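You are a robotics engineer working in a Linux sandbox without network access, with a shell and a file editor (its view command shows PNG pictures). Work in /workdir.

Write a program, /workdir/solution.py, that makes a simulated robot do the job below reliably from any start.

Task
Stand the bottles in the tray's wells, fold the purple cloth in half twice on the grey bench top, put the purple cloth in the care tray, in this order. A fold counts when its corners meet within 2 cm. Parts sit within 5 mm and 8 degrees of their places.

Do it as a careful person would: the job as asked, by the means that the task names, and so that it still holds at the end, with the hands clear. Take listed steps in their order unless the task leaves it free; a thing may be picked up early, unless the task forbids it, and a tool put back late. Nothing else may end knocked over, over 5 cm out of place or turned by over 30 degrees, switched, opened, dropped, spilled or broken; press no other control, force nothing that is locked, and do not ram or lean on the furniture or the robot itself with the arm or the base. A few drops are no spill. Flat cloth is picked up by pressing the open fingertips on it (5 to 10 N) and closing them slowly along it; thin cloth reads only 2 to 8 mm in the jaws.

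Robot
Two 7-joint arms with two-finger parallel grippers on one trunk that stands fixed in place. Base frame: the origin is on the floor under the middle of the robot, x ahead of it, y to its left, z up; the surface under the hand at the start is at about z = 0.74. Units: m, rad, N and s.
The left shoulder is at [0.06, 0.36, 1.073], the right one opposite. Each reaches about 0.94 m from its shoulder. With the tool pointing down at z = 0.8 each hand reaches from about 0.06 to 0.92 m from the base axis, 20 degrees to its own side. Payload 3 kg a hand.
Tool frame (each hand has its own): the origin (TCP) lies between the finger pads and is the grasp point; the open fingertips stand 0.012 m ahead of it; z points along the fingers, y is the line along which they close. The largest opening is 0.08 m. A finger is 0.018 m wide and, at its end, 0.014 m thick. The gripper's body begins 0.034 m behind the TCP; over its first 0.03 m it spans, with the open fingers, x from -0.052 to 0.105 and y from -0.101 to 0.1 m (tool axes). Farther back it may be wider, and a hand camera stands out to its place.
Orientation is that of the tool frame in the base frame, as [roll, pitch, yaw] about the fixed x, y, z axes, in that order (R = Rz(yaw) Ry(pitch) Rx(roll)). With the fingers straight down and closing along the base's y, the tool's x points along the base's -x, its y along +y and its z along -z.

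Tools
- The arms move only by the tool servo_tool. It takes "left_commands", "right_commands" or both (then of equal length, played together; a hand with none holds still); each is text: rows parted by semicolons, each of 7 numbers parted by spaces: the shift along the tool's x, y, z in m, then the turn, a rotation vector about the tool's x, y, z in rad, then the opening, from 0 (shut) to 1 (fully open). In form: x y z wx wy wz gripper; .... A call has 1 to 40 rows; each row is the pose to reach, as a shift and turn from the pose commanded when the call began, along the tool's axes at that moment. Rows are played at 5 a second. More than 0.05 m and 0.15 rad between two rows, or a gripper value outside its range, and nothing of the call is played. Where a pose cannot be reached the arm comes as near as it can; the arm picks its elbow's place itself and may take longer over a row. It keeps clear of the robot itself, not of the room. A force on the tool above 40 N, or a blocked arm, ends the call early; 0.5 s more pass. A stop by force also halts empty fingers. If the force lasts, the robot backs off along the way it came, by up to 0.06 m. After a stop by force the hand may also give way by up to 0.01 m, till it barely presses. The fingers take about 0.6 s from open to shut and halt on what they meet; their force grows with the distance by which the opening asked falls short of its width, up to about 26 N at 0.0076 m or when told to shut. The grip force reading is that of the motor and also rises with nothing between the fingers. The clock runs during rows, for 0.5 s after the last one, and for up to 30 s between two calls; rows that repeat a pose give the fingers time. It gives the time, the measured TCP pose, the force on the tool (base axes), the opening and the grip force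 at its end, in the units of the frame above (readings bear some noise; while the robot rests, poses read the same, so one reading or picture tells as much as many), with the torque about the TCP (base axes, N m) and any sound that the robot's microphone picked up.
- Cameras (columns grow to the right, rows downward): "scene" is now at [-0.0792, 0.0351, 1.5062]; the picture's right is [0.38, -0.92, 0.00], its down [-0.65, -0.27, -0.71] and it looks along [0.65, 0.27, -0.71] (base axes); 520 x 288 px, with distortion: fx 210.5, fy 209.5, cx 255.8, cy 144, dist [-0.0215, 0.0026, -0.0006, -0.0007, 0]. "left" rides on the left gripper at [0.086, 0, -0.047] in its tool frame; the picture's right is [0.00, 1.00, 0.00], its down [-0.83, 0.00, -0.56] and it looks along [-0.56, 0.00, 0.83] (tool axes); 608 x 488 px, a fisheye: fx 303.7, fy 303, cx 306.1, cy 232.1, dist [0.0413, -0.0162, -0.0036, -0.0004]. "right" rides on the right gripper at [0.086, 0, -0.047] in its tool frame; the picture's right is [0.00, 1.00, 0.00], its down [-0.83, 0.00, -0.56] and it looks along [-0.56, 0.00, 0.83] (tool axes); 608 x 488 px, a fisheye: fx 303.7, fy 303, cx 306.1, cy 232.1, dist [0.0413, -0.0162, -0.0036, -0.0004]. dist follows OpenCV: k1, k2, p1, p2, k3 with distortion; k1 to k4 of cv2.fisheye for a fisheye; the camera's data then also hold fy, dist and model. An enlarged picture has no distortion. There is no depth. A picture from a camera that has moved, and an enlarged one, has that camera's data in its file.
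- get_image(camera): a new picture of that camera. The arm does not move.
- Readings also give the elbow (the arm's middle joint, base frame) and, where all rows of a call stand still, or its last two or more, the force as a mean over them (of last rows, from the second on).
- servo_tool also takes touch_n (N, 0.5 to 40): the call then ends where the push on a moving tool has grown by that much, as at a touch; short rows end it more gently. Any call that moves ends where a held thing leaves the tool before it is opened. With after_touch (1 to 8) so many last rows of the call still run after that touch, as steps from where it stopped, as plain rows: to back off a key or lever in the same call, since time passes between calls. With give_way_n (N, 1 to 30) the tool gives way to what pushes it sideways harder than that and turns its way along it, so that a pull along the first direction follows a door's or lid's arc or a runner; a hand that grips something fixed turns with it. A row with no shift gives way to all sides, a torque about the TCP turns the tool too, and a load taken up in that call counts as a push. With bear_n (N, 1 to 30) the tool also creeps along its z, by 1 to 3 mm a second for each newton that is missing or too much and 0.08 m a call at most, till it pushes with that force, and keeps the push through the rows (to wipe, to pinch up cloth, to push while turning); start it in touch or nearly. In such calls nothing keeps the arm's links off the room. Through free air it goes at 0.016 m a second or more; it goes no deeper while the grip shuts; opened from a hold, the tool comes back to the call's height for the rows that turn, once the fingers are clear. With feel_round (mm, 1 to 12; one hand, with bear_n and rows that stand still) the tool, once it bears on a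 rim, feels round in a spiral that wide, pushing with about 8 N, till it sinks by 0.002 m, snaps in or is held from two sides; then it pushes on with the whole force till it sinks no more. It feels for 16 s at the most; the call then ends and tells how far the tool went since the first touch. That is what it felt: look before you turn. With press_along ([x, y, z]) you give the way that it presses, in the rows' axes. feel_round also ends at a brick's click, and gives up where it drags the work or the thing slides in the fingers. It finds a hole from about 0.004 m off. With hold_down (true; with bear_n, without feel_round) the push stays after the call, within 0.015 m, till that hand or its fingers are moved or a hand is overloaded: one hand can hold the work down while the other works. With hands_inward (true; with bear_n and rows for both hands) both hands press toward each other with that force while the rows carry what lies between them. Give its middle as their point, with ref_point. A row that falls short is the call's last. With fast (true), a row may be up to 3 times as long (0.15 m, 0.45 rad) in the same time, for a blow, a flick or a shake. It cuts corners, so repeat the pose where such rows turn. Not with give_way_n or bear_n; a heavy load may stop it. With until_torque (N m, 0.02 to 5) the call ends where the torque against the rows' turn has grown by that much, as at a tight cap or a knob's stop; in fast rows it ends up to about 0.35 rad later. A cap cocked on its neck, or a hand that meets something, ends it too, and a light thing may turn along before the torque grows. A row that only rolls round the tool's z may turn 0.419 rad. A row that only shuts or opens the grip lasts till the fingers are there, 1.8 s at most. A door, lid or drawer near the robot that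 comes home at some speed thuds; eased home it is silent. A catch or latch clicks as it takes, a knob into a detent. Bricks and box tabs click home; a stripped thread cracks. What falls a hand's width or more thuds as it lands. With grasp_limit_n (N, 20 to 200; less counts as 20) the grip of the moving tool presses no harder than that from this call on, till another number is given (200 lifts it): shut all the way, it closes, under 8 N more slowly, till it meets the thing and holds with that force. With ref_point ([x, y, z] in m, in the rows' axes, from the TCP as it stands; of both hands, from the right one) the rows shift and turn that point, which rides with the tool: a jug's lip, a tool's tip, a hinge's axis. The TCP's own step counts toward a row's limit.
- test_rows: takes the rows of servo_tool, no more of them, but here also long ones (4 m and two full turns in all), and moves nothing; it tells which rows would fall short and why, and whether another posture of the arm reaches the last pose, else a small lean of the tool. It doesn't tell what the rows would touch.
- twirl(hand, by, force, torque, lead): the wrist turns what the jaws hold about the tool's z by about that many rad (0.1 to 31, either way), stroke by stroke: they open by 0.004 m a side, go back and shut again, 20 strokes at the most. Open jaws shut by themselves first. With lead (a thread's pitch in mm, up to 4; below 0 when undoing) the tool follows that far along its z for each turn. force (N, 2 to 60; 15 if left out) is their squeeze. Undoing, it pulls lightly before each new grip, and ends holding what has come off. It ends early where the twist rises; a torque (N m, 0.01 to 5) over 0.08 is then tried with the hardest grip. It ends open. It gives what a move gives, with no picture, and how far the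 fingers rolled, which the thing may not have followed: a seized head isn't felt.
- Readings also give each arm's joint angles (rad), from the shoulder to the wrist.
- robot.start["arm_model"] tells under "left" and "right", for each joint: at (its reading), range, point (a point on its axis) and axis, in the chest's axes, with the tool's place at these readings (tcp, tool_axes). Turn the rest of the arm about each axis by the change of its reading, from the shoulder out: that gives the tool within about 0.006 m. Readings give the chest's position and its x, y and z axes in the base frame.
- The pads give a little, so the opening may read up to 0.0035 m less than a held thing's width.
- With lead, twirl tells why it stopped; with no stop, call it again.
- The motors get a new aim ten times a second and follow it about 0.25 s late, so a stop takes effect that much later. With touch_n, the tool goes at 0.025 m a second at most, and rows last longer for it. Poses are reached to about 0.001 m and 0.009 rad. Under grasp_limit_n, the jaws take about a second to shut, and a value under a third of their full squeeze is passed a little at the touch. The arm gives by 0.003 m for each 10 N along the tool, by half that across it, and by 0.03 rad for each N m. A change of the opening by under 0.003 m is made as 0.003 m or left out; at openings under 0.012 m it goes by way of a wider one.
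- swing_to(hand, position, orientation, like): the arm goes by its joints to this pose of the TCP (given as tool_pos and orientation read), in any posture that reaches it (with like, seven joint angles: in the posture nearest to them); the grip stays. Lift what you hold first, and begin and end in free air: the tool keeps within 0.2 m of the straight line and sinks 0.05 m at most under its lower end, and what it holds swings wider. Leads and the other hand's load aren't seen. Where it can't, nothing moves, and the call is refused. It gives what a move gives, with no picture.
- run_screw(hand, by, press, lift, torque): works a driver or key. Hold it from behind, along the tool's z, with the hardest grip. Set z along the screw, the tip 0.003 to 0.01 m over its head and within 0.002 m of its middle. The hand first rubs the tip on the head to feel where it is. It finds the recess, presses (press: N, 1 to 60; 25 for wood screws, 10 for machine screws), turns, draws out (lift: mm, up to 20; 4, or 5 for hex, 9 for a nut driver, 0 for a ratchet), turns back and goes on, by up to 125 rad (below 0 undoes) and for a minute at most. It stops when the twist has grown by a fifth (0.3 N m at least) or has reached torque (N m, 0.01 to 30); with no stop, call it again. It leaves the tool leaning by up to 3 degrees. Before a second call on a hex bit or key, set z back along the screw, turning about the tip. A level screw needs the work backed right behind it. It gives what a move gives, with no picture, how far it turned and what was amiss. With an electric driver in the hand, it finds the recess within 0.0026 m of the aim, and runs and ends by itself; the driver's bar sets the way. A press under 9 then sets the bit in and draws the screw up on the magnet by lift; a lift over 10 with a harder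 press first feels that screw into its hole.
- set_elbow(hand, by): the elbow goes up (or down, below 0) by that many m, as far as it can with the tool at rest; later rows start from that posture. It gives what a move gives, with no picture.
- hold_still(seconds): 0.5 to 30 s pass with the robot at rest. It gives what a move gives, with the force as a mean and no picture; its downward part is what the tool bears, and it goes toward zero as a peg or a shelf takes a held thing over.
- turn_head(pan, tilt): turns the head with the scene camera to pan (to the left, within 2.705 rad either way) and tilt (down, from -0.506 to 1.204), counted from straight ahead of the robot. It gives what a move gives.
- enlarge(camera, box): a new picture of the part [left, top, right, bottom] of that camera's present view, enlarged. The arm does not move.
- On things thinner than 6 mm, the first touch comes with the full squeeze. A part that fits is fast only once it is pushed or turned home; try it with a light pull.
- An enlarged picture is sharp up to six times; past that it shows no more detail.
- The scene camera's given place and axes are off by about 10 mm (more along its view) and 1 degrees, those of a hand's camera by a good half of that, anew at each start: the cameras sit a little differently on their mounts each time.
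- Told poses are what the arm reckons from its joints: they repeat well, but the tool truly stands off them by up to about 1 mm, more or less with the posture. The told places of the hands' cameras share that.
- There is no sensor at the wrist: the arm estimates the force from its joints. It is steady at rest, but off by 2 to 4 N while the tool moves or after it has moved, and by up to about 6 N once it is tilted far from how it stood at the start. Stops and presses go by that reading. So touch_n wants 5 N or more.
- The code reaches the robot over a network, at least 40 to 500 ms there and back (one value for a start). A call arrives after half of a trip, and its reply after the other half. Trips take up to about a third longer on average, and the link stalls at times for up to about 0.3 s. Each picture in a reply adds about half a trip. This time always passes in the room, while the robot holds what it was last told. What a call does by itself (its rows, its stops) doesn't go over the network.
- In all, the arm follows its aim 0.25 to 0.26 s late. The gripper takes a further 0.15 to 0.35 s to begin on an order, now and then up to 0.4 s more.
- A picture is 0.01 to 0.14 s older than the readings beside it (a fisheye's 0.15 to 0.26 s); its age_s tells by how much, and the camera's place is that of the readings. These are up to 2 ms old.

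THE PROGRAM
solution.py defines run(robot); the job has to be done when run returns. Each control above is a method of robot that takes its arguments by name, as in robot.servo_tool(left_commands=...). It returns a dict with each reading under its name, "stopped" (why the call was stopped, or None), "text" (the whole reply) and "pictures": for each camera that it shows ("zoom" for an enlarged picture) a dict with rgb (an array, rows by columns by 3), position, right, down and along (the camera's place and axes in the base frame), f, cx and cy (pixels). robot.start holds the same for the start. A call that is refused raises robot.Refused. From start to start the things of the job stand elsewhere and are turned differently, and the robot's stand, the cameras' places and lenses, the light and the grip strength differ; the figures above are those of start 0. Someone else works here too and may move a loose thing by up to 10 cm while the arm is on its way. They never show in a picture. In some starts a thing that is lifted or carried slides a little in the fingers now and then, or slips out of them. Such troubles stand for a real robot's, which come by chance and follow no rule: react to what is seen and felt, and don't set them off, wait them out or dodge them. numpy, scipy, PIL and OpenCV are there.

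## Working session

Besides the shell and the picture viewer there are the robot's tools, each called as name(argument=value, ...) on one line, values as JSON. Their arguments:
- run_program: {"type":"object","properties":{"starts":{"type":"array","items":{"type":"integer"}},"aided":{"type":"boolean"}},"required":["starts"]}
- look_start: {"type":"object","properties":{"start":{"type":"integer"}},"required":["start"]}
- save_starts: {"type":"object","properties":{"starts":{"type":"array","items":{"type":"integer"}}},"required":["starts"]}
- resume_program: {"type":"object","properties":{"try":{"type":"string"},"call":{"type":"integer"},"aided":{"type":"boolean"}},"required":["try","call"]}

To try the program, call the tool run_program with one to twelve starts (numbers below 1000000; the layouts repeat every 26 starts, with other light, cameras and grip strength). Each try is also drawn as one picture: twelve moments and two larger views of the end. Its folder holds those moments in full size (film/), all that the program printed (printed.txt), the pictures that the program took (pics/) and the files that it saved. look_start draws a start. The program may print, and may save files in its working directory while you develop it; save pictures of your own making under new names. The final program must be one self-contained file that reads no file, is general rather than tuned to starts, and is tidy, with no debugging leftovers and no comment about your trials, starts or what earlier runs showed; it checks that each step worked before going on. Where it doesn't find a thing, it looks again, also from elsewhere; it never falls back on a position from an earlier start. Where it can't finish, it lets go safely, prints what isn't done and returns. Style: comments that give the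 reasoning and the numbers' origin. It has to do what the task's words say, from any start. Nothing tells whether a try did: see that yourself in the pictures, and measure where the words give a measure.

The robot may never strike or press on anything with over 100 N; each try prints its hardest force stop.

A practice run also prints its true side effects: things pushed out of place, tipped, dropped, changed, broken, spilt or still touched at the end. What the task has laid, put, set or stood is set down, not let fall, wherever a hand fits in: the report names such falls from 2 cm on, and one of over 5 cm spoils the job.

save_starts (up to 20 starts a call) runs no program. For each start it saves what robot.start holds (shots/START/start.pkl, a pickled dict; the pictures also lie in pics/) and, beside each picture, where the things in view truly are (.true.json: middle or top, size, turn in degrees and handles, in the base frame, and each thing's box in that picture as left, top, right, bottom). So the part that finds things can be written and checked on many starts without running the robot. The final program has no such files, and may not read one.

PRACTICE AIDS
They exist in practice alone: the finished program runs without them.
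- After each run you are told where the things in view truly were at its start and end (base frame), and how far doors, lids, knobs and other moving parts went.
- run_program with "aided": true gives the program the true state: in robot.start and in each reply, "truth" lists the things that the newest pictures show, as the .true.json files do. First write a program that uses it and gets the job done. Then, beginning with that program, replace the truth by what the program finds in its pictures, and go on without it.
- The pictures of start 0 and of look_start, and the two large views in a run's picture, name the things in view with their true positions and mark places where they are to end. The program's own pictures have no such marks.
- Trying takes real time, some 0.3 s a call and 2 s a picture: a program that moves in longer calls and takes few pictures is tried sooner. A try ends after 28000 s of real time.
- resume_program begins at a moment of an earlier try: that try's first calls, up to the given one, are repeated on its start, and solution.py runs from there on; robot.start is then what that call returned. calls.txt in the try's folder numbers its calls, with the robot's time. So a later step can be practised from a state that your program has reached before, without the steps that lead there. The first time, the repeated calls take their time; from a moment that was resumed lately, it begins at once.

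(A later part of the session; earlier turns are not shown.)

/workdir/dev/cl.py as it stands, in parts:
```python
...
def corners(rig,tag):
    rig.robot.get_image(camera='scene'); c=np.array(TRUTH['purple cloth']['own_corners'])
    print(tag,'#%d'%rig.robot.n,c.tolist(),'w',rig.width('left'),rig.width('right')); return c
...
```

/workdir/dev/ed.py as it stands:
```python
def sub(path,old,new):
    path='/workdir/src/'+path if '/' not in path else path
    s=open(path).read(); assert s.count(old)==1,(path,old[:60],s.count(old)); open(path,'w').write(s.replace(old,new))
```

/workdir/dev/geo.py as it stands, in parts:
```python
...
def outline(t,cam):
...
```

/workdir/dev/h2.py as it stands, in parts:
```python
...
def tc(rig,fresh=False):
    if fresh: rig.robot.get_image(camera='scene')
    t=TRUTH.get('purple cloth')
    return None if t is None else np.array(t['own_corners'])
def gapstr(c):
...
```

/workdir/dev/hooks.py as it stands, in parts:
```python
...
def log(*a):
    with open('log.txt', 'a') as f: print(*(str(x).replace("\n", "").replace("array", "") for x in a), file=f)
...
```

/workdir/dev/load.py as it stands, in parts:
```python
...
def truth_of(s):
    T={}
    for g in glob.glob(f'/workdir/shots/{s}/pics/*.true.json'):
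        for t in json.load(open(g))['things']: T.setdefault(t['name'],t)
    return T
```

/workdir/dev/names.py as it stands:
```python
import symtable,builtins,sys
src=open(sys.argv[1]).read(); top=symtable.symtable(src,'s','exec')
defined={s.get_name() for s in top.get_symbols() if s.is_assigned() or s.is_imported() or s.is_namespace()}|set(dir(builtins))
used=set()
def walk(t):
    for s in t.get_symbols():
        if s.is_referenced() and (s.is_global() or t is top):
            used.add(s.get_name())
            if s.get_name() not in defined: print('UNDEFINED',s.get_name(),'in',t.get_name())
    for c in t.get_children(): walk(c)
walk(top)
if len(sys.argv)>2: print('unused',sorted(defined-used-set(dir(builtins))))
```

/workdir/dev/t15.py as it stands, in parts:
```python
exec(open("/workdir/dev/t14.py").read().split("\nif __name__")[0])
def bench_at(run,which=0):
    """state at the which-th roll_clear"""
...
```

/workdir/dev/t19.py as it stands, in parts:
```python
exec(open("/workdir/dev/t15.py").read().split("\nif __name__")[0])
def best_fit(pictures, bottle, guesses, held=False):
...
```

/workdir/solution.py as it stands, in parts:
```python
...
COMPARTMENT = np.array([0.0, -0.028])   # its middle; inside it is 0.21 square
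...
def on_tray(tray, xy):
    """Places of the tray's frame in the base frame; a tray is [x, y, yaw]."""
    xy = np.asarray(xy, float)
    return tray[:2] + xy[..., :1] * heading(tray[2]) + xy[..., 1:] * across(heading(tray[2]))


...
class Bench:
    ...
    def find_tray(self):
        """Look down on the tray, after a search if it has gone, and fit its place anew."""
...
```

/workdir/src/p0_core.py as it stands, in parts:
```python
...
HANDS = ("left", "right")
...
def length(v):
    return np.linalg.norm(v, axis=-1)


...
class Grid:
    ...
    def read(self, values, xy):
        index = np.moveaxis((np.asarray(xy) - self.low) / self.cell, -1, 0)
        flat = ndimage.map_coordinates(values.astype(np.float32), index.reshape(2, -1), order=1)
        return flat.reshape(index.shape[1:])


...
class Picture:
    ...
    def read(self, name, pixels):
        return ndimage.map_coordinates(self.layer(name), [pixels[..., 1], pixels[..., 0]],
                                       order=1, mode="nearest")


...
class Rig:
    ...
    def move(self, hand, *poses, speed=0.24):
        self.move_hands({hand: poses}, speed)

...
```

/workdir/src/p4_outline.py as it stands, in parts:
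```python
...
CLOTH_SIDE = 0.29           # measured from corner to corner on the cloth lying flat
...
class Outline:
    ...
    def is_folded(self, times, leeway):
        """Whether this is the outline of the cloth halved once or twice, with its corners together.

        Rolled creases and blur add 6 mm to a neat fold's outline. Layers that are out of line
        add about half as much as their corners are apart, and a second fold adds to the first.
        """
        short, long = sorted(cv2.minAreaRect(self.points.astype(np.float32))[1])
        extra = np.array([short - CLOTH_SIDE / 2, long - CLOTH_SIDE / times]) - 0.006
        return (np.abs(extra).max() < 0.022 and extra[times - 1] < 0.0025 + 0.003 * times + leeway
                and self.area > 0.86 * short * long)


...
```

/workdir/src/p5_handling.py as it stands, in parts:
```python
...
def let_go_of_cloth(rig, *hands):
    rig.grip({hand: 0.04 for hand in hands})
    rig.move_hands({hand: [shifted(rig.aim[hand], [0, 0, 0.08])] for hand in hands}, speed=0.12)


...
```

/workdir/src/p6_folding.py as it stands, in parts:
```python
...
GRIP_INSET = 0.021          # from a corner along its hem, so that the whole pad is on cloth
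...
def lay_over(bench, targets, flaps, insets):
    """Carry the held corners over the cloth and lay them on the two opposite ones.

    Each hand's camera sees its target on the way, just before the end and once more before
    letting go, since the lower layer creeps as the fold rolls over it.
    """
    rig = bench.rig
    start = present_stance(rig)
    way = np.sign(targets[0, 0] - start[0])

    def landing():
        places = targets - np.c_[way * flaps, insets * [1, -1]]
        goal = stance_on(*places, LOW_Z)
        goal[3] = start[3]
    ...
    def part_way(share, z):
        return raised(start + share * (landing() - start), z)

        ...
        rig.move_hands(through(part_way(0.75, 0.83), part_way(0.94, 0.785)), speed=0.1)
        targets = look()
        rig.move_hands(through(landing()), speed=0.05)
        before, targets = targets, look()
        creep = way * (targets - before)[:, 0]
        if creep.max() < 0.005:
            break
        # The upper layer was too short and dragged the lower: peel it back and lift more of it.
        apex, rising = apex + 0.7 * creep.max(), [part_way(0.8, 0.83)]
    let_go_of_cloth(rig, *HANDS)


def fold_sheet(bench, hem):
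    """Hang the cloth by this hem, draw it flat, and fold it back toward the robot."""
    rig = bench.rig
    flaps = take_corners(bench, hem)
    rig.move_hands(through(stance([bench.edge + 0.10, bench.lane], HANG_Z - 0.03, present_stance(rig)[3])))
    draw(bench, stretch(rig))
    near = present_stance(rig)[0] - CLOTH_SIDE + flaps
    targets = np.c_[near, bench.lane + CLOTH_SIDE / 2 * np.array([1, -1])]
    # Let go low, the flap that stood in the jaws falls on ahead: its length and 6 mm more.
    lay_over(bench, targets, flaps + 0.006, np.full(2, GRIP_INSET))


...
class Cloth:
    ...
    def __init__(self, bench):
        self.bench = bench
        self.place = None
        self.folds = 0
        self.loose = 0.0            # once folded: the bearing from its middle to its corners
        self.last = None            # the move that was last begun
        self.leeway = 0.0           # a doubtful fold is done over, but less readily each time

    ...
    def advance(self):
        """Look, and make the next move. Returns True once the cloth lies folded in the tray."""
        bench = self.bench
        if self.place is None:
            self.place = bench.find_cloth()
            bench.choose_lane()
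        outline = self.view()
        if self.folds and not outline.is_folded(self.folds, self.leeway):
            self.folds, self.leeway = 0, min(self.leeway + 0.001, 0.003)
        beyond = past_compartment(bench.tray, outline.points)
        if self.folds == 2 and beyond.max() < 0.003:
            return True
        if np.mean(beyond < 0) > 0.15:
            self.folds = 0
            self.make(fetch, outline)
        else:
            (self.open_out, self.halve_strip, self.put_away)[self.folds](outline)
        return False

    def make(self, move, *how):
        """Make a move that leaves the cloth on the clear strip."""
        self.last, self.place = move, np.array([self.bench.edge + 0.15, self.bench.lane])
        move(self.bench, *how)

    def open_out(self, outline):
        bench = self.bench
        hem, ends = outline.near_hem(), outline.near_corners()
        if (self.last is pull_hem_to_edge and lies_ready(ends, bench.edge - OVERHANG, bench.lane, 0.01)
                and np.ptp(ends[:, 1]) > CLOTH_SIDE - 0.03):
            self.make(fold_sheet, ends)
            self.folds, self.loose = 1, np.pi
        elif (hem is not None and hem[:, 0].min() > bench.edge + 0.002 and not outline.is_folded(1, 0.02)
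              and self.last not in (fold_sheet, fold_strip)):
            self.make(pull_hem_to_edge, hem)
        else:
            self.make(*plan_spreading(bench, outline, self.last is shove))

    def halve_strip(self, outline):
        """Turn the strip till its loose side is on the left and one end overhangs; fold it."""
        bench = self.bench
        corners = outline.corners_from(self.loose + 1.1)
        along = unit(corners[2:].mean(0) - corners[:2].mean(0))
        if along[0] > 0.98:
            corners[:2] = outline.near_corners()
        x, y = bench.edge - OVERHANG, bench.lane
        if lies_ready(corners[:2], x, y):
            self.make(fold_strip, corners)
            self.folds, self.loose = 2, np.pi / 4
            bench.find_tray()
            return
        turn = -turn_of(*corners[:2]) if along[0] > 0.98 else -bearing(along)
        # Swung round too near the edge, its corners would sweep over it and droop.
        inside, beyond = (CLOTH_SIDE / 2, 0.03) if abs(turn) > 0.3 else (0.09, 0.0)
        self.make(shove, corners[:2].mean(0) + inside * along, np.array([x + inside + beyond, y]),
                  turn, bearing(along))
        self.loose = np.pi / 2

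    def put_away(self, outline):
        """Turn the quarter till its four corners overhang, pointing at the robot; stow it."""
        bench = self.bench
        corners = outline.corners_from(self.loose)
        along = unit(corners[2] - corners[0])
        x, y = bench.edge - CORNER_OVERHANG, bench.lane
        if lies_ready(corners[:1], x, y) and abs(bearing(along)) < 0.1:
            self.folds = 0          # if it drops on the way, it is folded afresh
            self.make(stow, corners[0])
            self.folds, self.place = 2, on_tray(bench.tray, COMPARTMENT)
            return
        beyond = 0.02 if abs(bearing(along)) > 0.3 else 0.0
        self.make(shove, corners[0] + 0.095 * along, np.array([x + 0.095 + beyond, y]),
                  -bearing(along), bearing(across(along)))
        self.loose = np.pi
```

View /workdir/tmp/m.png

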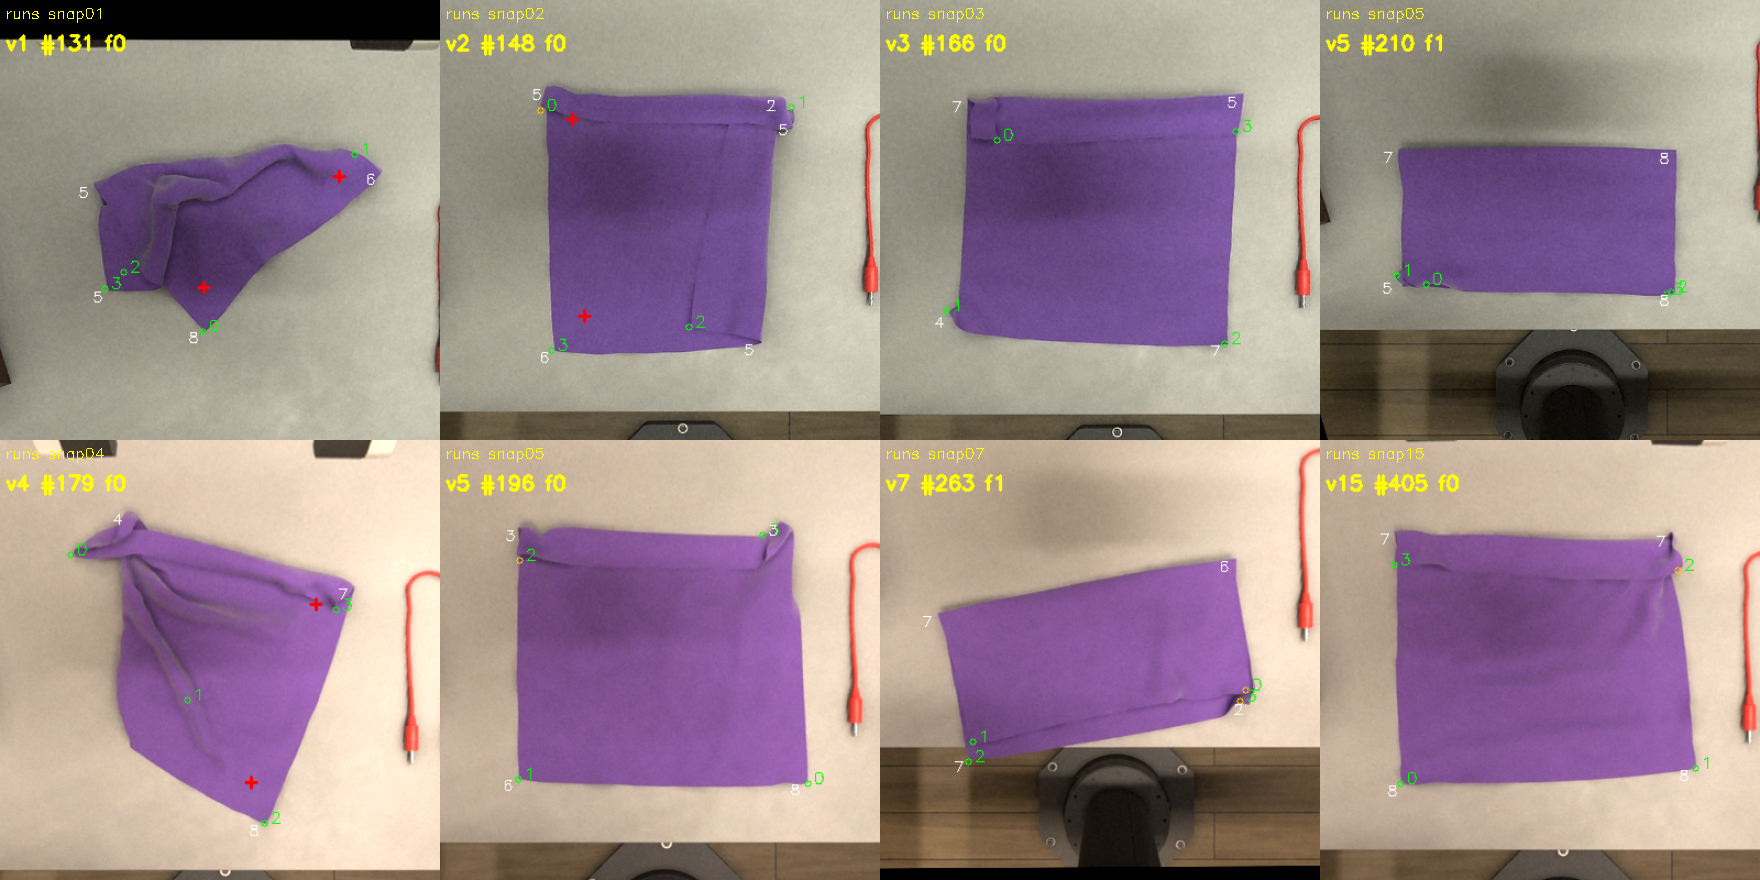

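```bash
cd /workdir && cat > dev/fs2.py <<'EOF'
import re,glob,sys,numpy as np
rows={1:[],2:[]}
for f in sorted(glob.glob('/workdir/runs/*/log.txt')):
    if int(f.split('/')[-2][:3])<int(sys.argv[1]): continue
    for l in open(f):
        m=re.match(r'VIEW (v\d+) #\d+ f(\d) .*rect (\d+) x (\d+) fill ([\d.]+) .*gaps (.*)',l)
        if m and m[2] in '12':
            g=list(map(int,m[6].split())); k=int(m[2])
            gap=max(g) if k==2 else min(max(g[0],g[2]),max(g[1],g[3]))
            rows[k].append((gap,int(m[3]),int(m[4]),float(m[5]),f.split('/')[-2],m[1]))
for k in (1,2):
    R=rows[k]; A=np.array([r[:4] for r in R]); good=A[:,0]<=(14 if k==1 else 18)
    print('fold',k,len(R),'good',good.sum(),'pct of good (0,2,10,50,90,98,100)'); print(np.percentile(A[good],[0,2,10,50,90,98,100],axis=0).T.round(2))
    last=None
    for r in R:
        if r[0]>(14 if k==1 else 18) and r[4]!=last: print('  ',r); last=r[4]
EOF
python3 dev/fs2.py 45
```

```text
fold 1 150 good 126 pct of good (0,2,10,50,90,98,100)
[[  3.     4.     6.     9.    12.5   14.    14.  ]
 [148.   149.   149.   150.   152.   156.5  163.  ]
 [157.   162.   297.   301.   304.   306.   307.  ]
 [  0.92   0.94   0.95   0.97   0.98   0.98   0.98]]
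   (16, 152, 297, 0.97, '055_start28', 'v4')
   (20, 157, 305, 0.97, '055_start39', 'v6')
   (20, 149, 302, 0.96, '055_start48', 'v14')
   (34, 158, 300, 0.93, '058_start29', 'v46')
   (20, 159, 303, 0.96, '061_start23', 'v7')
   (31, 149, 281, 0.96, '061_start24', 'v5')
fold 2 119 good 106 pct of good (0,2,10,50,90,98,100)
[[  4.     5.     8.    11.    15.5   17.    18.  ]
 [148.   148.1  149.5  152.   154.5  156.9  159.  ]
 [152.   152.   153.   155.   157.   161.9  167.  ]
 [  0.86   0.93   0.95   0.96   0.98   0.98   0.99]]
   (19, 155, 160, 0.95, '048_start11', 'v3')
   (21, 155, 160, 0.96, '051_start11', 'v1')
   (27, 155, 162, 0.95, '055_start39', 'v10')
   (21, 152, 162, 0.96, '055_start48', 'v18')
   (20, 150, 156, 0.97, '058_start37', 'v21')
   (35, 143, 152, 0.97, '061_start24', 'v8')
```

```bash
cd /workdir && cat >> dev/fs2.py <<'EOF'
print([r for r in rows[1] if r[2]<297 or r[1]>153])
print([r for r in rows[2] if r[1]<149 or r[2]>158])
EOF
python3 dev/fs2.py 50 | tail -2; for r in 058_start37 055_start48 061_start29 061_start8; do echo $r; grep -E "^VIEW.* f[12] |^LETGO|^TOOK" runs/$r/log.txt | tail -14 | sed 's/\[(\[.*\])\] //' | cut -c1-170; done
```

```text
[(11, 149, 295, 0.98, '053_start3', 'v7'), (20, 157, 305, 0.97, '055_start39', 'v6'), (20, 158, 304, 0.95, '055_start39', 'v7'), (20, 158, 305, 0.96, '055_start39', 'v8'), (20, 158, 300, 0.97, '055_start39', 'v9'), (9, 156, 162, 0.94, '058_start29', 'v8'), (9, 154, 163, 0.95, '058_start29', 'v16'), (14, 163, 165, 0.92, '058_start29', 'v24'), (3, 158, 159, 0.93, '058_start29', 'v32'), (3, 156, 157, 0.96, '058_start29', 'v42'), (34, 158, 300, 0.93, '058_start29', 'v46'), (26, 159, 303, 0.96, '058_start29', 'v47'), (27, 160, 301, 0.96, '058_start29', 'v48'), (22, 165, 166, 0.94, '058_start29', 'v49'),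 (21, 157, 160, 0.94, '058_start29', 'v59'), (3, 157, 162, 0.94, '058_start37', 'v9'), (20, 159, 303, 0.96, '061_start23', 'v7'), (31, 149, 281, 0.96, '061_start24', 'v5'), (31, 148, 281, 0.96, '061_start24', 'v6'), (31, 149, 282, 0.97, '061_start24', 'v7'), (6, 151, 296, 0.98, '061_start6', 'v6'), (7, 151, 296, 0.97, '061_start7', 'v5'), (11, 154, 303, 0.95, '061_start8', 'v7')]
[(15, 159, 167, 0.86, '050_start11', 'v3'), (21, 155, 160, 0.96, '051_start11', 'v1'), (16, 156, 162, 0.94, '052_start11', 'v1'), (8, 148, 157, 0.95, '053_start0', 'v7'), (10, 154, 159, 0.95, '053_start3', 'v11'), (9, 155, 161, 0.96, '055_start32', 'v12'), (12, 155, 159, 0.96, '055_start35', 'v11'), (27, 155, 162, 0.95, '055_start39', 'v10'), (28, 153, 163, 0.97, '055_start39', 'v11'), (27, 155, 163, 0.97, '055_start39', 'v12'), (28, 157, 166, 0.97, '055_start39', 'v13'), (21, 152, 162, 0.96, '055_start48', 'v18'), (12, 159, 161, 0.93, '058_start37', 'v22'), (13, 148, 156, 0.95, '058_start38', 'v9'), (12, 148, 155, 0.96, '058_start38', 'v10'), (18, 153, 163, 0.95, '058_start40', 'v11'), (35, 143, 152, 0.97, '061_start24', 'v8'), (35, 142, 153, 0.98, '061_start24', 'v9'), (35, 143, 153, 0.97, '061_start24', 'v10'), (41, 143, 154, 0.97, '061_start24', 'v11'), (18, 157, 159, 0.93, '061_start29', 'v12')]
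058_start37
LETGO [0.0018, 0.0018] [[397,136,2],[673,112,1],[659,-132,7],[393,-159,2]] gaps 277 244 267 295 375 390
TOOK [0.0018, 0.0018] [[336,115,41],[617,115,1],[610,-155,19],[339,-170,37]] gaps 284 271 272 285 385 400
LETGO [0.0018, 0.0018] [[403,111,33],[375,120,1],[365,-170,1],[393,-165,27]] gaps 43 290 39 276 285 287
VIEW v16 #442 f1 t=884 area 0.52 rect 152 x 305 fill 0.95 [[378,116,4],[375,120,1],[366,-171,1],[372,-167,7]] gaps 6 291 9 283 287 287
VIEW v17 #449 f1 t=903 area 0.52 rect 152 x 305 fill 0.95 [[650,45,4],[653,49,1],[361,45,1],[365,39,6]] gaps 6 292 9 285 289 288
VIEW v18 #456 f1 t=919 area 0.52 rect 151 x 306 fill 0.95 [[628,41,4],[631,46,1],[342,46,-10],[340,40,3]] gaps 7 289 14 288 286 291
TOOK [0.0022, 0.0022] [[617,40,4],[620,44,1],[338,47,34],[339,39,34]] gaps 6 284 8 280 281 283
LETGO [0.0022, 0.0022] [[622,43,4],[624,47,1],[599,52,26],[600,44,25]] gaps 5 36 8 30 33 34
VIEW v19 #490 f2 t=974 area 0.27 rect 152 x 155 fill 0.97 [[622,42,3],[624,46,1],[620,49,16],[623,43,4]] gaps 5 16 14 2 15 4
VIEW v20 #497 f2 t=995 area 0.27 rect 149 x 155 fill 0.97 [[357,-18,3],[353,-20,1],[354,-24,16],[356,-18,4]] gaps 5 16 14 1 15 5
VIEW v21 #504 f2 t=1007 area 0.27 rect 150 x 156 fill 0.97 [[335,-19,3],[332,-21,-4],[332,-25,16],[335,-19,4]] gaps 8 20 14 1 15 9
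TOOK [0.0032] [[338,-18,39],[337,-22,40],[333,-26,48],[336,-19,42]] gaps 4 10 10 4 13 4
LETGO [0.0032] [[683,371,55],[685,380,56],[687,378,64],[683,371,57]] gaps 9 8 11 2 12 9
VIEW v22 #523 f2 t=1054 area 0.28 rect 159 x 161 fill 0.93 [[706,366,10],[713,373,6],[711,374,17],[704,366,11]] gaps 11 11 12 2 12 12
055_start48
LETGO [0.0017, 0.0019] [[727,-131,23],[538,-179,13],[478,98,11],[744,125,1]] gaps 195 283 268 258 339 367
TOOK [0.0017, 0.0017] [[622,-115,7],[438,-137,40],[436,138,43],[710,136,1]] gaps 188 275 277 266 316 387
LETGO [0.0017, 0.0017] [[474,-132,1],[506,-132,32],[524,139,36],[496,145,16]] gaps 45 272 35 278 278 278
VIEW v12 #382 f1 t=832 area 0.52 rect 150 x 302 fill 0.96 [[474,-132,1],[484,-134,9],[495,142,17],[494,147,13]] gaps 13 276 6 280 275 281
VIEW v13 #389 f1 t=850 area 0.52 rect 150 x 300 fill 0.97 [[468,141,1],[467,131,9],[742,144,17],[747,146,13]] gaps 13 275 7 279 274 280
VIEW v14 #396 f1 t=867 area 0.52 rect 149 x 302 fill 0.96 [[442,140,-9],[437,131,8],[717,140,16],[722,142,13]] gaps 20 280 6 281 276 285
TOOK [0.0023, 0.0021] [[440,142,34],[439,130,37],[710,133,16],[716,135,13]] gaps 12 272 7 277 271 278
LETGO [0.0023, 0.0021] [[698,137,25],[697,125,28],[711,140,5],[713,144,5]] gaps 12 31 4 26 24 34
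VIEW v15 #424 f2 t=914 area 0.27 rect 149 x 156 fill 0.96 [[719,137,10],[721,130,5],[711,140,5],[713,144,4]] gaps 9 14 5 11 10 16
VIEW v16 #431 f2 t=936 area 0.27 rect 150 x 156 fill 0.96 [[453,68,9],[457,75,6],[455,61,4],[451,61,4]] gaps 9 14 4 9 9 15
VIEW v17 #438 f2 t=949 area 0.27 rect 149 x 156 fill 0.96 [[431,70,9],[435,76,5],[433,63,4],[429,62,4]] gaps 8 13 4 10 9 15
TOOK [0.003] [[432,71,48],[436,78,42],[436,65,42],[435,64,43]] gaps 10 13 2 9 9 14
LETGO [0.003] [[633,353,64],[629,359,58],[640,352,58],[642,349,59]] gaps 9 13 4 11 9 16
VIEW v18 #456 f2 t=992 area 0.28 rect 152 x 162 fill 0.96 [[618,333,14],[615,341,9],[624,331,13],[624,323,13]] gaps 10 14 8 12 6 21
061_start29
LETGO [0.0016, 0.0016] [[630,-173,20],[628,118,10],[408,132,1],[404,-163,3]] gaps 291 221 295 227 378 359
TOOK [0.002, 0.002] [[550,-178,2],[546,110,3],[337,118,37],[336,-168,37]] gaps 288 212 286 217 366 350
LETGO [0.002, 0.002] [[354,-181,1],[370,112,1],[394,105,28],[383,-172,29]] gaps 293 37 277 41 290 286
VIEW v6 #239 f1 t=430 area 0.52 rect 151 x 300 fill 0.97 [[354,-181,1],[370,112,1],[371,108,6],[361,-176,5]] gaps 293 6 284 9 290 288
VIEW v7 #246 f1 t=448 area 0.52 rect 151 x 299 fill 0.98 [[362,42,1],[656,47,1],[652,46,4],[368,36,5]] gaps 294 5 284 9 290 288
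VIEW v8 #253 f1 t=464 area 0.52 rect 151 x 300 fill 0.98 [[337,46,-6],[631,44,1],[628,42,5],[342,40,3]] gaps 294 5 286 12 291 289
TOOK [0.0023, 0.0023] [[335,46,34],[617,44,1],[613,42,3],[338,39,32]] gaps 284 5 277 8 280 281
LETGO [0.0023, 0.0023] [[597,43,27],[619,45,1],[623,41,2],[598,35,22]] gaps 34 6 33 9 36 31
VIEW v9 #287 f2 t=518 area 0.27 rect 149 x 156 fill 0.96 [[619,42,11],[619,45,1],[622,41,2],[618,35,3]] gaps 10 5 7 11 10 10
VIEW v10 #294 f2 t=539 area 0.27 rect 151 x 155 fill 0.96 [[349,-27,9],[346,-29,1],[347,-24,2],[354,-24,3]] gaps 9 5 7 8 8 10
VIEW v11 #301 f2 t=550 area 0.27 rect 150 x 155 fill 0.97 [[333,-27,9],[330,-29,-2],[331,-23,1],[338,-23,2]] gaps 12 7 7 9 9 11
TOOK [0.0031] [[333,-27,43],[334,-28,40],[334,-24,40],[337,-24,36]] gaps 3 4 5 9 4 6
LETGO [0.0031] [[819,255,47],[825,258,45],[820,255,45],[820,255,40]] gaps 7 6 5 7 2 8
VIEW v12 #320 f2 t=593 area 0.27 rect 157 x 159 fill 0.93 [[840,229,11],[853,227,6],[846,225,7],[836,231,8]] gaps 14 7 12 5 8 18
061_start8
TOOK [0.0019, 0.0019] [[285,-143,44],[496,-143,5],[514,138,1],[283,136,33]] gaps 215 282 233 279 365 352
LETGO [0.0019, 0.0019] [[353,-135,36],[333,-148,13],[332,143,1],[351,137,30]] gaps 33 291 35 272 281 286
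VIEW v6 #222 f1 t=452 area 0.52 rect 151 x 306 fill 0.96 [[329,-140,7],[332,-150,7],[331,143,1],[341,139,2]] gaps 10 293 11 279 283 289
VIEW v7 #229 f1 t=470 area 0.53 rect 154 x 303 fill 0.95 [[310,45,8],[301,40,7],[585,106,1],[583,95,2]] gaps 10 292 11 278 282 287
VIEW v8 #236 f1 t=486 area 0.53 rect 151 x 306 fill 0.96 [[301,54,8],[291,50,7],[582,96,1],[580,85,2]] gaps 11 295 11 281 284 291
VIEW v9 #243 f1 t=502 area 0.53 rect 151 x 307 fill 0.96 [[291,60,5],[281,58,0],[574,80,1],[571,70,2]] gaps 11 294 10 280 284 290
TOOK [0.0023, 0.0023] [[289,58,36],[286,56,40],[564,77,1],[561,67,2]] gaps 5 282 10 274 278 278
LETGO [0.0023, 0.0023] [[541,76,27],[540,74,33],[568,78,1],[568,66,2]] gaps 6 43 12 38 38 43
VIEW v10 #277 f2 t=556 area 0.27 rect 153 x 155 fill 0.96 [[563,78,9],[565,78,12],[568,78,1],[570,66,1]] gaps 4 11 12 16 9 17
VIEW v11 #284 f2 t=577 area 0.27 rect 151 x 155 fill 0.96 [[302,-8,8],[302,-6,11],[300,-3,1],[308,5,1]] gaps 4 11 11 16 9 16
VIEW v12 #292 f2 t=590 area 0.27 rect 152 x 154 fill 0.96 [[282,-7,7],[282,-5,10],[281,-3,-6],[288,6,-1]] gaps 4 16 12 16 14 17
TOOK [0.003] [[284,-7,45],[284,-6,48],[285,-1,43],[286,5,41]] gaps 3 7 6 13 6 13
LETGO [0.003] [[642,323,60],[640,321,64],[640,321,59],[633,317,57]] gaps 5 5 8 11 3 11
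VIEW v13 #311 f2 t=634 area 0.27 rect 153 x 154 fill 0.96 [[657,303,11],[655,302,14],[660,299,6],[647,298,9]] gaps 4 10 13 11 7 10
```

```bash
cd /workdir && cat > dev/fs3.py <<'EOF'
import re,glob,sys,numpy as np
def nums(s): return np.array([float(x) for x in re.findall(r'-?\d+\.?\d*(?:e-?\d+)?',s)])
out=[]
for f in sorted(glob.glob('/workdir/runs/*/log.txt')):
    if int(f.split('/')[-2][:3])<int(sys.argv[1]): continue
    S=[];M=[]
    for l in open(f):
        if l.startswith('see_corner') and '[-1.' in l: S.append(nums(l.split('->')[1]))
        if l.startswith('MID'): M.append(l)
        m=re.match(r'VIEW (v\d+) #\d+ f(\d) .*rect (\d+) x (\d+) fill ([\d.]+) .*gaps (.*)',l)
        if m:
            if m[2]=='1' and len(S)>=6:
                g=list(map(int,m[6].split())); gap=min(max(g[0],g[2]),max(g[1],g[3]))
                out.append((round(1000*np.linalg.norm(S[0]-S[1])),round(1000*np.linalg.norm(S[2]-S[3])),round(1000*(S[0]-S[1])[0]),len(S)//6,gap,m[3],m[4],f.split('/')[-2],m[1]))
            S=[];M=[]
for o in sorted(out): print(*o)
EOF
python3 dev/fs3.py 53
```

```text
263 263 19 1 31 149 281 061_start24 v5
279 275 -17 3 20 159 303 061_start23 v7
285 282 0 3 6 150 302 061_start19 v6
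285 286 -4 1 9 149 304 058_start29 v55
287 283 10 1 11 151 306 061_start8 v6
287 284 7 1 8 150 298 058_start37 v6
287 287 4 1 9 150 298 061_start23 v17
287 288 -7 2 13 152 301 058_start29 v21
287 288 2 1 14 149 304 061_start20 v6
287 288 4 1 14 149 304 058_start30 v7
288 289 2 1 6 149 302 058_start47 v5
288 290 -3 1 8 150 300 058_start38 v6
288 290 1 2 7 150 299 061_start7 v4
290 289 1 3 9 152 305 058_start37 v16
290 290 -3 1 6 151 297 061_start6 v5
290 290 -1 1 6 150 298 058_start28 v6
290 291 -5 1 6 151 301 058_start29 v29
291 290 -5 3 34 158 300 058_start29 v46
291 290 2 1 5 149 300 058_start29 v39
291 290 2 1 10 150 299 061_start25 v4
291 291 -3 3 9 151 302 058_start40 v5
291 292 1 1 9 149 300 061_start18 v5
291 294 -1 1 8 150 298 058_start29 v5
292 292 -10 1 11 149 301 061_start40 v6
292 293 -1 1 8 151 302 058_start34 v5
292 294 -3 3 8 151 302 061_start16 v5
294 296 -1 1 12 151 305 058_start29 v13
295 296 -2 3 9 151 300 061_start29 v6
```

```bash
cd /workdir && cat > tmp/e.py <<'EOF'
exec(open('/workdir/dev/ed.py').read())
sub('p4_outline.py','''        add about half as much as their corners are apart, and a second fold adds to the first.
''','''        add about half as much as their corners are apart, and a second fold adds to the first.
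        An outline that is too small has a pleat or a rolled hem in it.
''')
sub('p4_outline.py','''        return (np.abs(extra).max() < 0.022 and extra[times - 1] < 0.0025 + 0.003 * times + leeway
                and self.area > 0.86 * short * long)
''','''        return (-0.005 - leeway < extra.min() and extra.max() < 0.022 and self.area > 0.86 * short * long
                and extra[times - 1] < 0.0025 + 0.003 * times + leeway)
''')
sub('p6_folding.py','''    letting go, since the lower layer creeps as the fold rolls over it.
''','''    letting go, since the lower layer creeps as the fold rolls over it. Returns how far apart
    the targets were.
''')
sub('p6_folding.py','''        apex, rising = apex + 0.7 * creep.max(), [part_way(0.8, 0.83)]
    let_go_of_cloth(rig, *HANDS)
''','''        apex, rising = apex + 0.7 * creep.max(), [part_way(0.8, 0.83)]
    let_go_of_cloth(rig, *HANDS)
    return length(before[0] - before[1])
''')
sub('p6_folding.py','''    """Hang the cloth by this hem, draw it flat, and fold it back toward the robot."""
''','''    """Hang the cloth by this hem, draw it flat, and fold it back toward the robot.

    Returns by how much the lower hem was short: a corner tucked in there is hidden afterwards.
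    """
''')
sub('p6_folding.py','''    lay_over(bench, targets, flaps + 0.006, np.full(2, GRIP_INSET))
''','''    return CLOTH_SIDE - lay_over(bench, targets, flaps + 0.006, np.full(2, GRIP_INSET))
''')
sub('p6_folding.py','''        self.last = None            # the move that was last begun
''','''        self.tucked = 0.0           # once folded: how much of the lower hem was missing
        self.last = None            # the move that was last begun
''')
sub('p6_folding.py','''        if self.folds and not outline.is_folded(self.folds, self.leeway):
''','''        if self.folds and (self.tucked > 0.012 + 3 * self.leeway
                           or not outline.is_folded(self.folds, self.leeway)):
''')
sub('p6_folding.py','''        move(self.bench, *how)
''','''        return move(self.bench, *how)
''')
sub('p6_folding.py','''            self.make(fold_sheet, ends)
''','''            self.tucked = self.make(fold_sheet, ends)
''')
EOF
python3 tmp/e.py; grep -n "is_folded" src/*.py; grep -n "make(" dev/*.py | head
```

```text
src/p4_outline.py:108:    def is_folded(self, times, leeway):
src/p6_folding.py:262:                           or not outline.is_folded(self.folds, self.leeway)):
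src/p6_folding.py:286:        elif (hem is not None and hem[:, 0].min() > bench.edge + 0.002 and not outline.is_folded(1, 0.02)
```

```bash
cd /workdir && for d in runs/061*; do echo -n "$d: "; python3 - $d <<'EOF'
import sys,re,numpy as np
def nums(s): return np.array([float(x) for x in re.findall(r'-?\d+\.?\d*(?:e-?\d+)?',s)])
o=[]
for l in open(sys.argv[1]+'/log.txt'):
    if l.startswith('fit_bottle'):
        a,b=l.split('->'); a=nums(a); b=nums(b); o.append('%s %.0f/%.2f'%(l[12:15],1000*np.linalg.norm(a[:2]-b[:2]),b[2]))
    if l.startswith('SETBACK'): o.append(l.strip()[:60])
print(' | '.join(o))
EOF
done; grep -A14 "held thing left" runs/061_start40/log.txt | cut -c1-170 | head -8;  grep -B4 "held thing left" runs/061_start20/log.txt | cut -c1-170 | head -6
```

```text
runs/061_start16: pol 3/0.76 | cle 1/0.75 | oil 1/0.78
runs/061_start18: pol 4/0.77 | cle 1/0.77 | cle 3/0.77 | oil 2/0.80
runs/061_start19: pol 7/0.72 | pol 0/0.76 | pol 1/0.77 | cle 4/0.75 | cle 1/0.77 | oil 6/0.78 | oil 0/0.78
runs/061_start20: pol 3/0.77 | cle 1/0.77 | SETBACK stopped in row 8 (left hand): the held thing left th | oil 4/0.78 | oil 0/0.78 | cle 1/0.78
runs/061_start23: pol 3/0.77 | cle 2/0.77 | oil 4/0.84 | oil 0/0.83 | oil 1/0.81
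runs/061_start24: pol 2/0.76 | cle 6/0.77 | cle 0/0.77 | oil 2/0.85
runs/061_start25: pol 3/0.77 | cle 1/0.77 | oil 2/0.80
runs/061_start29: pol 2/0.77 | cle 9/0.77 | cle 1/0.77 | oil 2/0.81
runs/061_start40: pol 2/0.77 | cle 2/0.60 | cle 1/0.77 | SETBACK stopped in row 12 (left hand): the held thing left t | oil 4/0.78 | cle 1/0.64
runs/061_start6: pol 3/0.76 | cle 4/0.78 | cle 1/0.80 | oil 7/0.76 | oil 1/0.76
runs/061_start7: pol 2/0.77 | cle 4/0.77 | cle 1/0.77 | cle 4/0.77 | oil 2/0.64
runs/061_start8: pol 4/0.77 | pol 0/0.77 | cle 1/0.77 | oil 4/0.77
  #78 t=165.6 l p=[0.4554, 0.0223, 0.8465] F=[1.0, -0.7, -1.3] w=0.0 q=[0.3, 0.3, 0.4, 2.3, -0.3, 0.5, 1.1]  stopped in row 12 (left hand): the held thing left the tool; 
SETBACK stopped in row 12 (left hand): the held thing left the tool; the commanded pose is now the measured one #78
  #79 t=167.5 l p=[0.4553, 0.0223, 0.8461] F=[0.5, -0.6, -1.0] w=0.0444 q=[0.3, 0.3, 0.4, 2.3, -0.3, 0.5, 1.1]   
  #79 t=167.5 r p=[0.3976, -0.5796, 1.1002] F=[-2.4, -1.5, -0.1] w=0.0432 q=[0.0, -0.6, -0.5, 2.5, -0.3, 1.2, -0.3]   
  #80 t=169.6 l p=[0.4548, 0.0224, 1.0001] F=[0.6, -0.3, -0.9] w=0.0444 q=[0.2, 0.0, 0.5, 2.3, -0.0, 0.9, 0.9]   
  #81 t=170.9 r p=[0.3976, -0.5795, 1.1002] F=[-2.6, -1.6, -0.4] w=0.0432 q=[0.0, -0.6, -0.5, 2.5, -0.3, 1.2, -0.3]   
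  #82 swing_to t=173.8 left [-0.185, -0.489, -0.349, 2.457, -0.175, 1.155, -0.424]
  #83 swing_to t=175.2 right [-0.169, -0.494, -0.363, 2.459, -0.183, 1.154, -0.417]
fit_bottle (cle, [ 0.584 -0.008], 0.7400) -> ([ 0.585 -0.007], 0.7727)
  #61 t=105.2 l p=[0.584, -0.0064, 0.8308] F=[-1.1, 0.5, -2.0] w=0.0428 q=[0.4, 0.6, 0.2, 1.9, -0.2, 0.7, 0.7]   
  #62 t=106.9 l p=[0.5839, -0.0064, 0.8308] F=[-1.0, 0.5, -2.0] w=0.0191 q=[0.4, 0.6, 0.2, 1.9, -0.2, 0.7, 0.7]   
CARRY left cleaner bottle [15, 15, 15, 15, 15, 15, 15, 15, 15, 15, 15, 25, 45, 45, 45, 45, 45]
  #63 t=109.0 l p=[0.5214, 0.106, 0.8456] F=[-1.3, 0.0, -1.0] w=0.0 q=[0.3, 0.3, 0.2, 2.3, -0.1, 0.5, 0.6]  stopped in row 8 (left hand): the held thing left the tool; th
SETBACK stopped in row 8 (left hand): the held thing left the tool; the commanded pose is now the measured one #63
```

```bash
cd /workdir && cat runs/0[4-6]*/printed.txt | cut -c1-80 | grep Setback | sort | uniq -c | sort -rn | head -20; grep -l "not where it was seen" runs/*/printed.txt; grep -rih "someone\|moved by" runs/*/calls.txt runs/*/printed.txt | head
```

```text
     91 Setback: a hand fell short of its pose
     34 Setback: test drop
     14 Setback: no hand can get at the fallen polish bottle
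     11 Setback: stopped in row 1 (left hand): the arm was blocked (arm near the other a
     10 Setback: no hand can get at the fallen cleaner bottle
      9 Setback: row 1 steps farther than a row can; nothing moved
      8 Setback: the oil bottle is not where it was seen
      8 Setback: the corner to fold onto can't be seen
      8 Setback: the cleaner bottle can't be made out
      5 Setback: stopped in row 5 (right hand): the force on the tool passed its limit a
      3 Setback: the polish bottle would not go into its well
      3 Setback: the oil bottle would not go into its well
      3 Setback: stopped in row 4 (right hand): the force on the tool passed its limit a
      2 Setback: the polish bottle is not where it was seen
      2 Setback: stopped in row 6 (right hand): the force on the tool passed its limit a
      2 <run_path>.Setback: a hand fell short of its pose
      2     raise Setback("a hand fell short of its pose")
      1 Setback: the polish bottle can't be made out
      1 Setback: the fallen oil bottle can't be made out
      1 Setback: the cleaner bottle would not go into its well
runs/008_start17/printed.txt
runs/008_start21/printed.txt
runs/055_start32/printed.txt
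runs/055_start47/printed.txt
runs/058_start47/printed.txt
runs/059_start29/printed.txt
```

```bash
cd /workdir && for r in 008_start17 008_start21 055_start32 055_start47 058_start47; do echo == $r; cat runs/$r/printed.txt | cut -c1-120 | tail -4; [ -f runs/$r/log.txt ] && grep -E "^fit_bottle|^spot_bottle|SETBACK" runs/$r/log.txt | cut -c1-130 | head -9; done
```

```text
== 008_start17
polish bottle the polish bottle is nowhere to be seen
oil bottle the tray is not where it was seen
oil bottle the oil bottle is not where it was seen
state {'left': [-0.0026, -0.0013, 0.0051, 0.006, -0.003, 0.004], 'right': [0.0027, 0.0021, 0.0069, -0.0002, 0.0012, -0.0
SETBACK the polish bottle is nowhere to be seen
SETBACK the polish bottle is nowhere to be seen
SETBACK the polish bottle is nowhere to be seen
SETBACK the polish bottle is nowhere to be seen
SETBACK the polish bottle is nowhere to be seen
fit_bottle (cle, [ 0.78  -0.144]) -> ([ 0.777 -0.142], 0.7727)
fit_bottle (cle, [ 0.58  -0.048]) -> ([ 0.582  -0.0473], 0.7727)
fit_bottle (oil, [ 0.68 -0.04]) -> ([ 0.6804 -0.0376], 0.7500)
SETBACK the tray is not where it was seen
== 008_start21
oil bottle the oil bottle is nowhere to be seen
oil bottle the oil bottle is nowhere to be seen
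oil bottle the oil bottle is nowhere to be seen
state {'left': [-0.0016, 0.0017, 0.0045, -0.0043, 0.0116, -0.0049], 'right': [0.003, 0.0084, -0.0118, -0.004, -0.0086, -
fit_bottle (pol, [ 0.82 -0.22]) -> ([ 0.8197 -0.2197], 0.7614)
fit_bottle (pol, [ 0.592 -0.148]) -> ([ 0.5904 -0.1472], 0.7500)
fit_bottle (cle, [ 0.68  -0.096]) -> ([ 0.6809 -0.0963], 0.7841)
SETBACK the tray is not where it was seen
SETBACK the cleaner bottle is nowhere to be seen
SETBACK the cleaner bottle is nowhere to be seen
SETBACK the cleaner bottle is nowhere to be seen
SETBACK the cleaner bottle is nowhere to be seen
fit_bottle (oil, [ 0.796 -0.092]) -> ([ 0.7942 -0.0885], 0.8864)
== 055_start32
Setback: the oil bottle is not where it was seen
Done.
spot_bottle (pol) -> ([0.556 0.056 0.74 ], [0. 0. 1.])
spot_bottle (cle) -> ([ 0.7   -0.104  0.74 ], [0. 0. 1.])
spot_bottle (oil) -> ([0.66  0.044 0.74 ], [0. 0. 1.])
fit_bottle (pol, [0.556 0.056]) -> ([0.556 0.058], 0.7500)
spot_bottle (cle) -> ([ 0.704 -0.104  0.74 ], [0. 0. 1.])
spot_bottle (oil) -> ([0.664 0.04  0.74 ], [0. 0. 1.])
fit_bottle (cle, [ 0.704 -0.104]) -> ([ 0.706 -0.101], 0.7727)
spot_bottle (oil) -> ([0.656 0.044 0.74 ], [0. 0. 1.])
fit_bottle (oil, [0.656 0.044]) -> ([0.659 0.047], 0.1023)
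== 055_start47
Setback: a hand fell short of its pose
Setback: stopped in row 19 (left hand): the held thing left the tool; the commanded pose is now the measured one
Setback: the polish bottle is not where it was seen
Not done: standing the bottles in the wells; folding the cloth twice and putting it in the tray
spot_bottle (pol) -> ([ 0.824 -0.216  0.74 ], [0. 0. 1.])
spot_bottle (cle) -> ([ 0.672 -0.096  0.74 ], [0. 0. 1.])
spot_bottle (oil) -> ([ 0.796 -0.092  0.74 ], [0. 0. 1.])
fit_bottle (pol, [ 0.824 -0.216]) -> ([ 0.819 -0.219], 0.7955)
fit_bottle (pol, [ 0.819 -0.219]) -> ([ 0.82 -0.22], 0.7727)
spot_bottle (pol) -> ([ 0.584 -0.148  0.74 ], [0. 0. 1.])
spot_bottle (cle) -> ([ 0.68  -0.096  0.74 ], [0. 0. 1.])
spot_bottle (oil) -> ([ 0.796 -0.092  0.74 ], [0. 0. 1.])
fit_bottle (pol, [ 0.584 -0.148]) -> ([ 0.583 -0.147], 0.7386)
== 058_start47
Setback: the polish bottle is not where it was seen
Done.
spot_bottle (pol) -> ([ 0.828 -0.216  0.74 ], [0. 0. 1.])
spot_bottle (cle) -> ([ 0.672 -0.096  0.74 ], [0. 0. 1.])
spot_bottle (oil) -> ([ 0.8   -0.092  0.74 ], [0. 0. 1.])
fit_bottle (pol, [ 0.828 -0.216]) -> ([ 0.821 -0.22 ], 0.6136)
fit_bottle (pol, [ 0.821 -0.22 ]) -> ([ 0.82 -0.22], 0.6932)
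spot_bottle (pol) -> ([ 0.588 -0.152  0.74 ], [0. 0. 1.])
spot_bottle (cle) -> ([ 0.68  -0.096  0.74 ], [0. 0. 1.])
spot_bottle (oil) -> ([ 0.796 -0.092  0.74 ], [0. 0. 1.])
fit_bottle (pol, [ 0.588 -0.152]) -> ([ 0.586 -0.15 ], 0.7386)
```

```bash
cd /workdir && for r in 055_start32 058_start47; do echo == $r; grep -E "^fit_bottle|^spot_bottle|SETBACK" runs/$r/log.txt | cut -c1-130 | sed -n 8,22p; done; python3 - <<'EOF'
import glob,re,json,numpy as np
# cloth moved between start and first view?
def nums(s): return np.array([float(x) for x in re.findall(r'-?\d+\.?\d*(?:e-?\d+)?',s)])
n=0
for f in sorted(glob.glob('/workdir/runs/0[56]*/log.txt')):
    L=[l for l in open(f) if l.startswith(('VIEW','SETBACK','PINCH'))]
    T=[nums(l.split('->')[1])[:3] for l in open(f) if l.startswith(('fit_tray','fit_mounts'))]
    if len(T)>1:
        d=np.abs(np.array(T)[:,:2]-T[0][:2]).max()
        if d>0.006: print(f,'tray',d)
    n+=1
print(n)
EOF
```

```text
== 055_start32
spot_bottle (oil) -> ([0.656 0.044 0.74 ], [0. 0. 1.])
fit_bottle (oil, [0.656 0.044]) -> ([0.659 0.047], 0.1023)
SETBACK the oil bottle is not where it was seen #79
spot_bottle (oil) -> ([0.664 0.044 0.74 ], [0. 0. 1.])
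fit_bottle (oil, [0.664 0.044]) -> ([0.668 0.045], 0.7614)
fit_bottle (oil, [0.668 0.045]) -> ([0.668 0.045], 0.7159)
== 058_start47
spot_bottle (oil) -> ([ 0.796 -0.092  0.74 ], [0. 0. 1.])
fit_bottle (pol, [ 0.588 -0.152]) -> ([ 0.586 -0.15 ], 0.7386)
spot_bottle (cle) -> ([ 0.68  -0.096  0.74 ], [0. 0. 1.])
spot_bottle (oil) -> ([ 0.8   -0.092  0.74 ], [0. 0. 1.])
fit_bottle (cle, [ 0.68  -0.096]) -> ([ 0.68  -0.096], 0.7727)
spot_bottle (oil) -> ([ 0.796 -0.092  0.74 ], [0. 0. 1.])
fit_bottle (oil, [ 0.796 -0.092]) -> ([ 0.8   -0.089], 0.6250)
fit_bottle (oil, [ 0.8   -0.089]) -> ([ 0.8   -0.088], 0.6364)
spot_bottle (oil) -> ([ 0.668 -0.056  0.74 ], [0. 0. 1.])
fit_bottle (oil, [ 0.668 -0.056]) -> ([ 0.67  -0.054], 0.7727)
spot_bottle (pol) -> ([0.82  0.416 0.74 ], [0. 0. 1.])
fit_bottle (pol, [0.82  0.416]) -> ([0.821 0.42 ], 0.1364)
SETBACK the polish bottle is not where it was seen #136
/workdir/runs/055_start28/log.txt tray 0.006000000000000005
56
```

```bash
cd /workdir && ls shots | tr '\n' ' '; cat > dev/t20.py <<'EOF'
exec(open("/workdir/dev/t15.py").read().split("\nif __name__")[0])
import re
for f in sorted(glob.glob('/workdir/runs/0[56]*/log.txt')):
    s=int(f.split('start')[1].split('/')[0]); T=truth_of(s%26); seen=set(); o=[]
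    for l in open(f):
        if l.startswith('fit_bottle') and l[12:15] not in seen:
            seen.add(l[12:15]); n=[k for k in T if k.startswith(l[12:15]) and 'bottle' in k]
            if n:
                d=length(nums(l.split('->')[1])[:2]-T[n[0]]['centre'][:2])
                if d>0.008: o.append((n[0],round(d,3)))
        if l.startswith('VIEW v0 ') and 'purple cloth' in T and len(seen)==3:
            c=np.array(eval(l[l.index('[['):l.index(']]')+2]))/1000; d=length(c[:,:2]-np.array(T['purple cloth']['own_corners'])[:,:2]).max()
            if d>0.01:o.append(('cloth',round(d,3)))
    if o: print(f[14:-8],o)
EOF
python3 dev/t20.py
```

```text
0 1 10 11 12 13 14 15 16 17 18 19 2 20 21 22 23 24 25 26 27 28 29 3 30 31 4 5 6 7 8 9 055_start32 [('oil bottle', np.float64(0.008))]
058_start31 [('polish bottle', np.float64(0.117)), ('cleaner bottle', np.float64(0.118)), ('oil bottle', np.float64(0.111))]
058_start33 [('polish bottle', np.float64(0.116))]
058_start36 [('polish bottle', np.float64(0.097)), ('cleaner bottle', np.float64(0.106))]
```

```bash
cd /workdir && cat > tmp/e.py <<'EOF'
exec(open('/workdir/dev/ed.py').read())
sub('p6_folding.py','''            self.folds, self.loose = 2, np.pi / 4
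            bench.find_tray()
''','''            self.folds, self.loose = 2, np.pi / 4
''')
sub('p6_folding.py','''            self.folds = 0          # if it drops on the way, it is folded afresh
            self.make(stow, corners[0])
            self.folds, self.place = 2, on_tray(bench.tray, COMPARTMENT)
''','''            bench.find_tray()
            self.folds = 0          # if it drops on the way, it is folded afresh
            self.make(stow, corners[0])
            self.folds, self.place = 2, on_tray(bench.tray, COMPARTMENT)
            bench.find_tray()       # in case it was moved meanwhile
''')
EOF
python3 tmp/e.py; cat > dev/final.py <<'EOF'
import glob
parts=[open(f).read().strip('\n') for f in sorted(glob.glob('/workdir/src/p[0-9]*.py'))]
open('/workdir/solution.py','w').write('\n\n\n'.join(parts)+'\n')
EOF
python3 dev/final.py; python3 dev/names.py solution.py x; awk 'length>108{print FILENAME": "FNR": "length}' solution.py; wc solution.py; cp -r src src_062
```

```text
unused ['run']
solution.py: 2039: 111
 2073 12012 98026 solution.py
```

```bash
cd /workdir && sed -n 2039p solution.py; awk 'length>104' solution.py | wc -l;  awk 'length>100' solution.py | wc -l
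```

```text
            rig.move(hand, shifted(raised(rig.aim[hand], max(rig.aim[hand][2], 1.0)), [0, SIDE[hand] * apart]))
13
33
```

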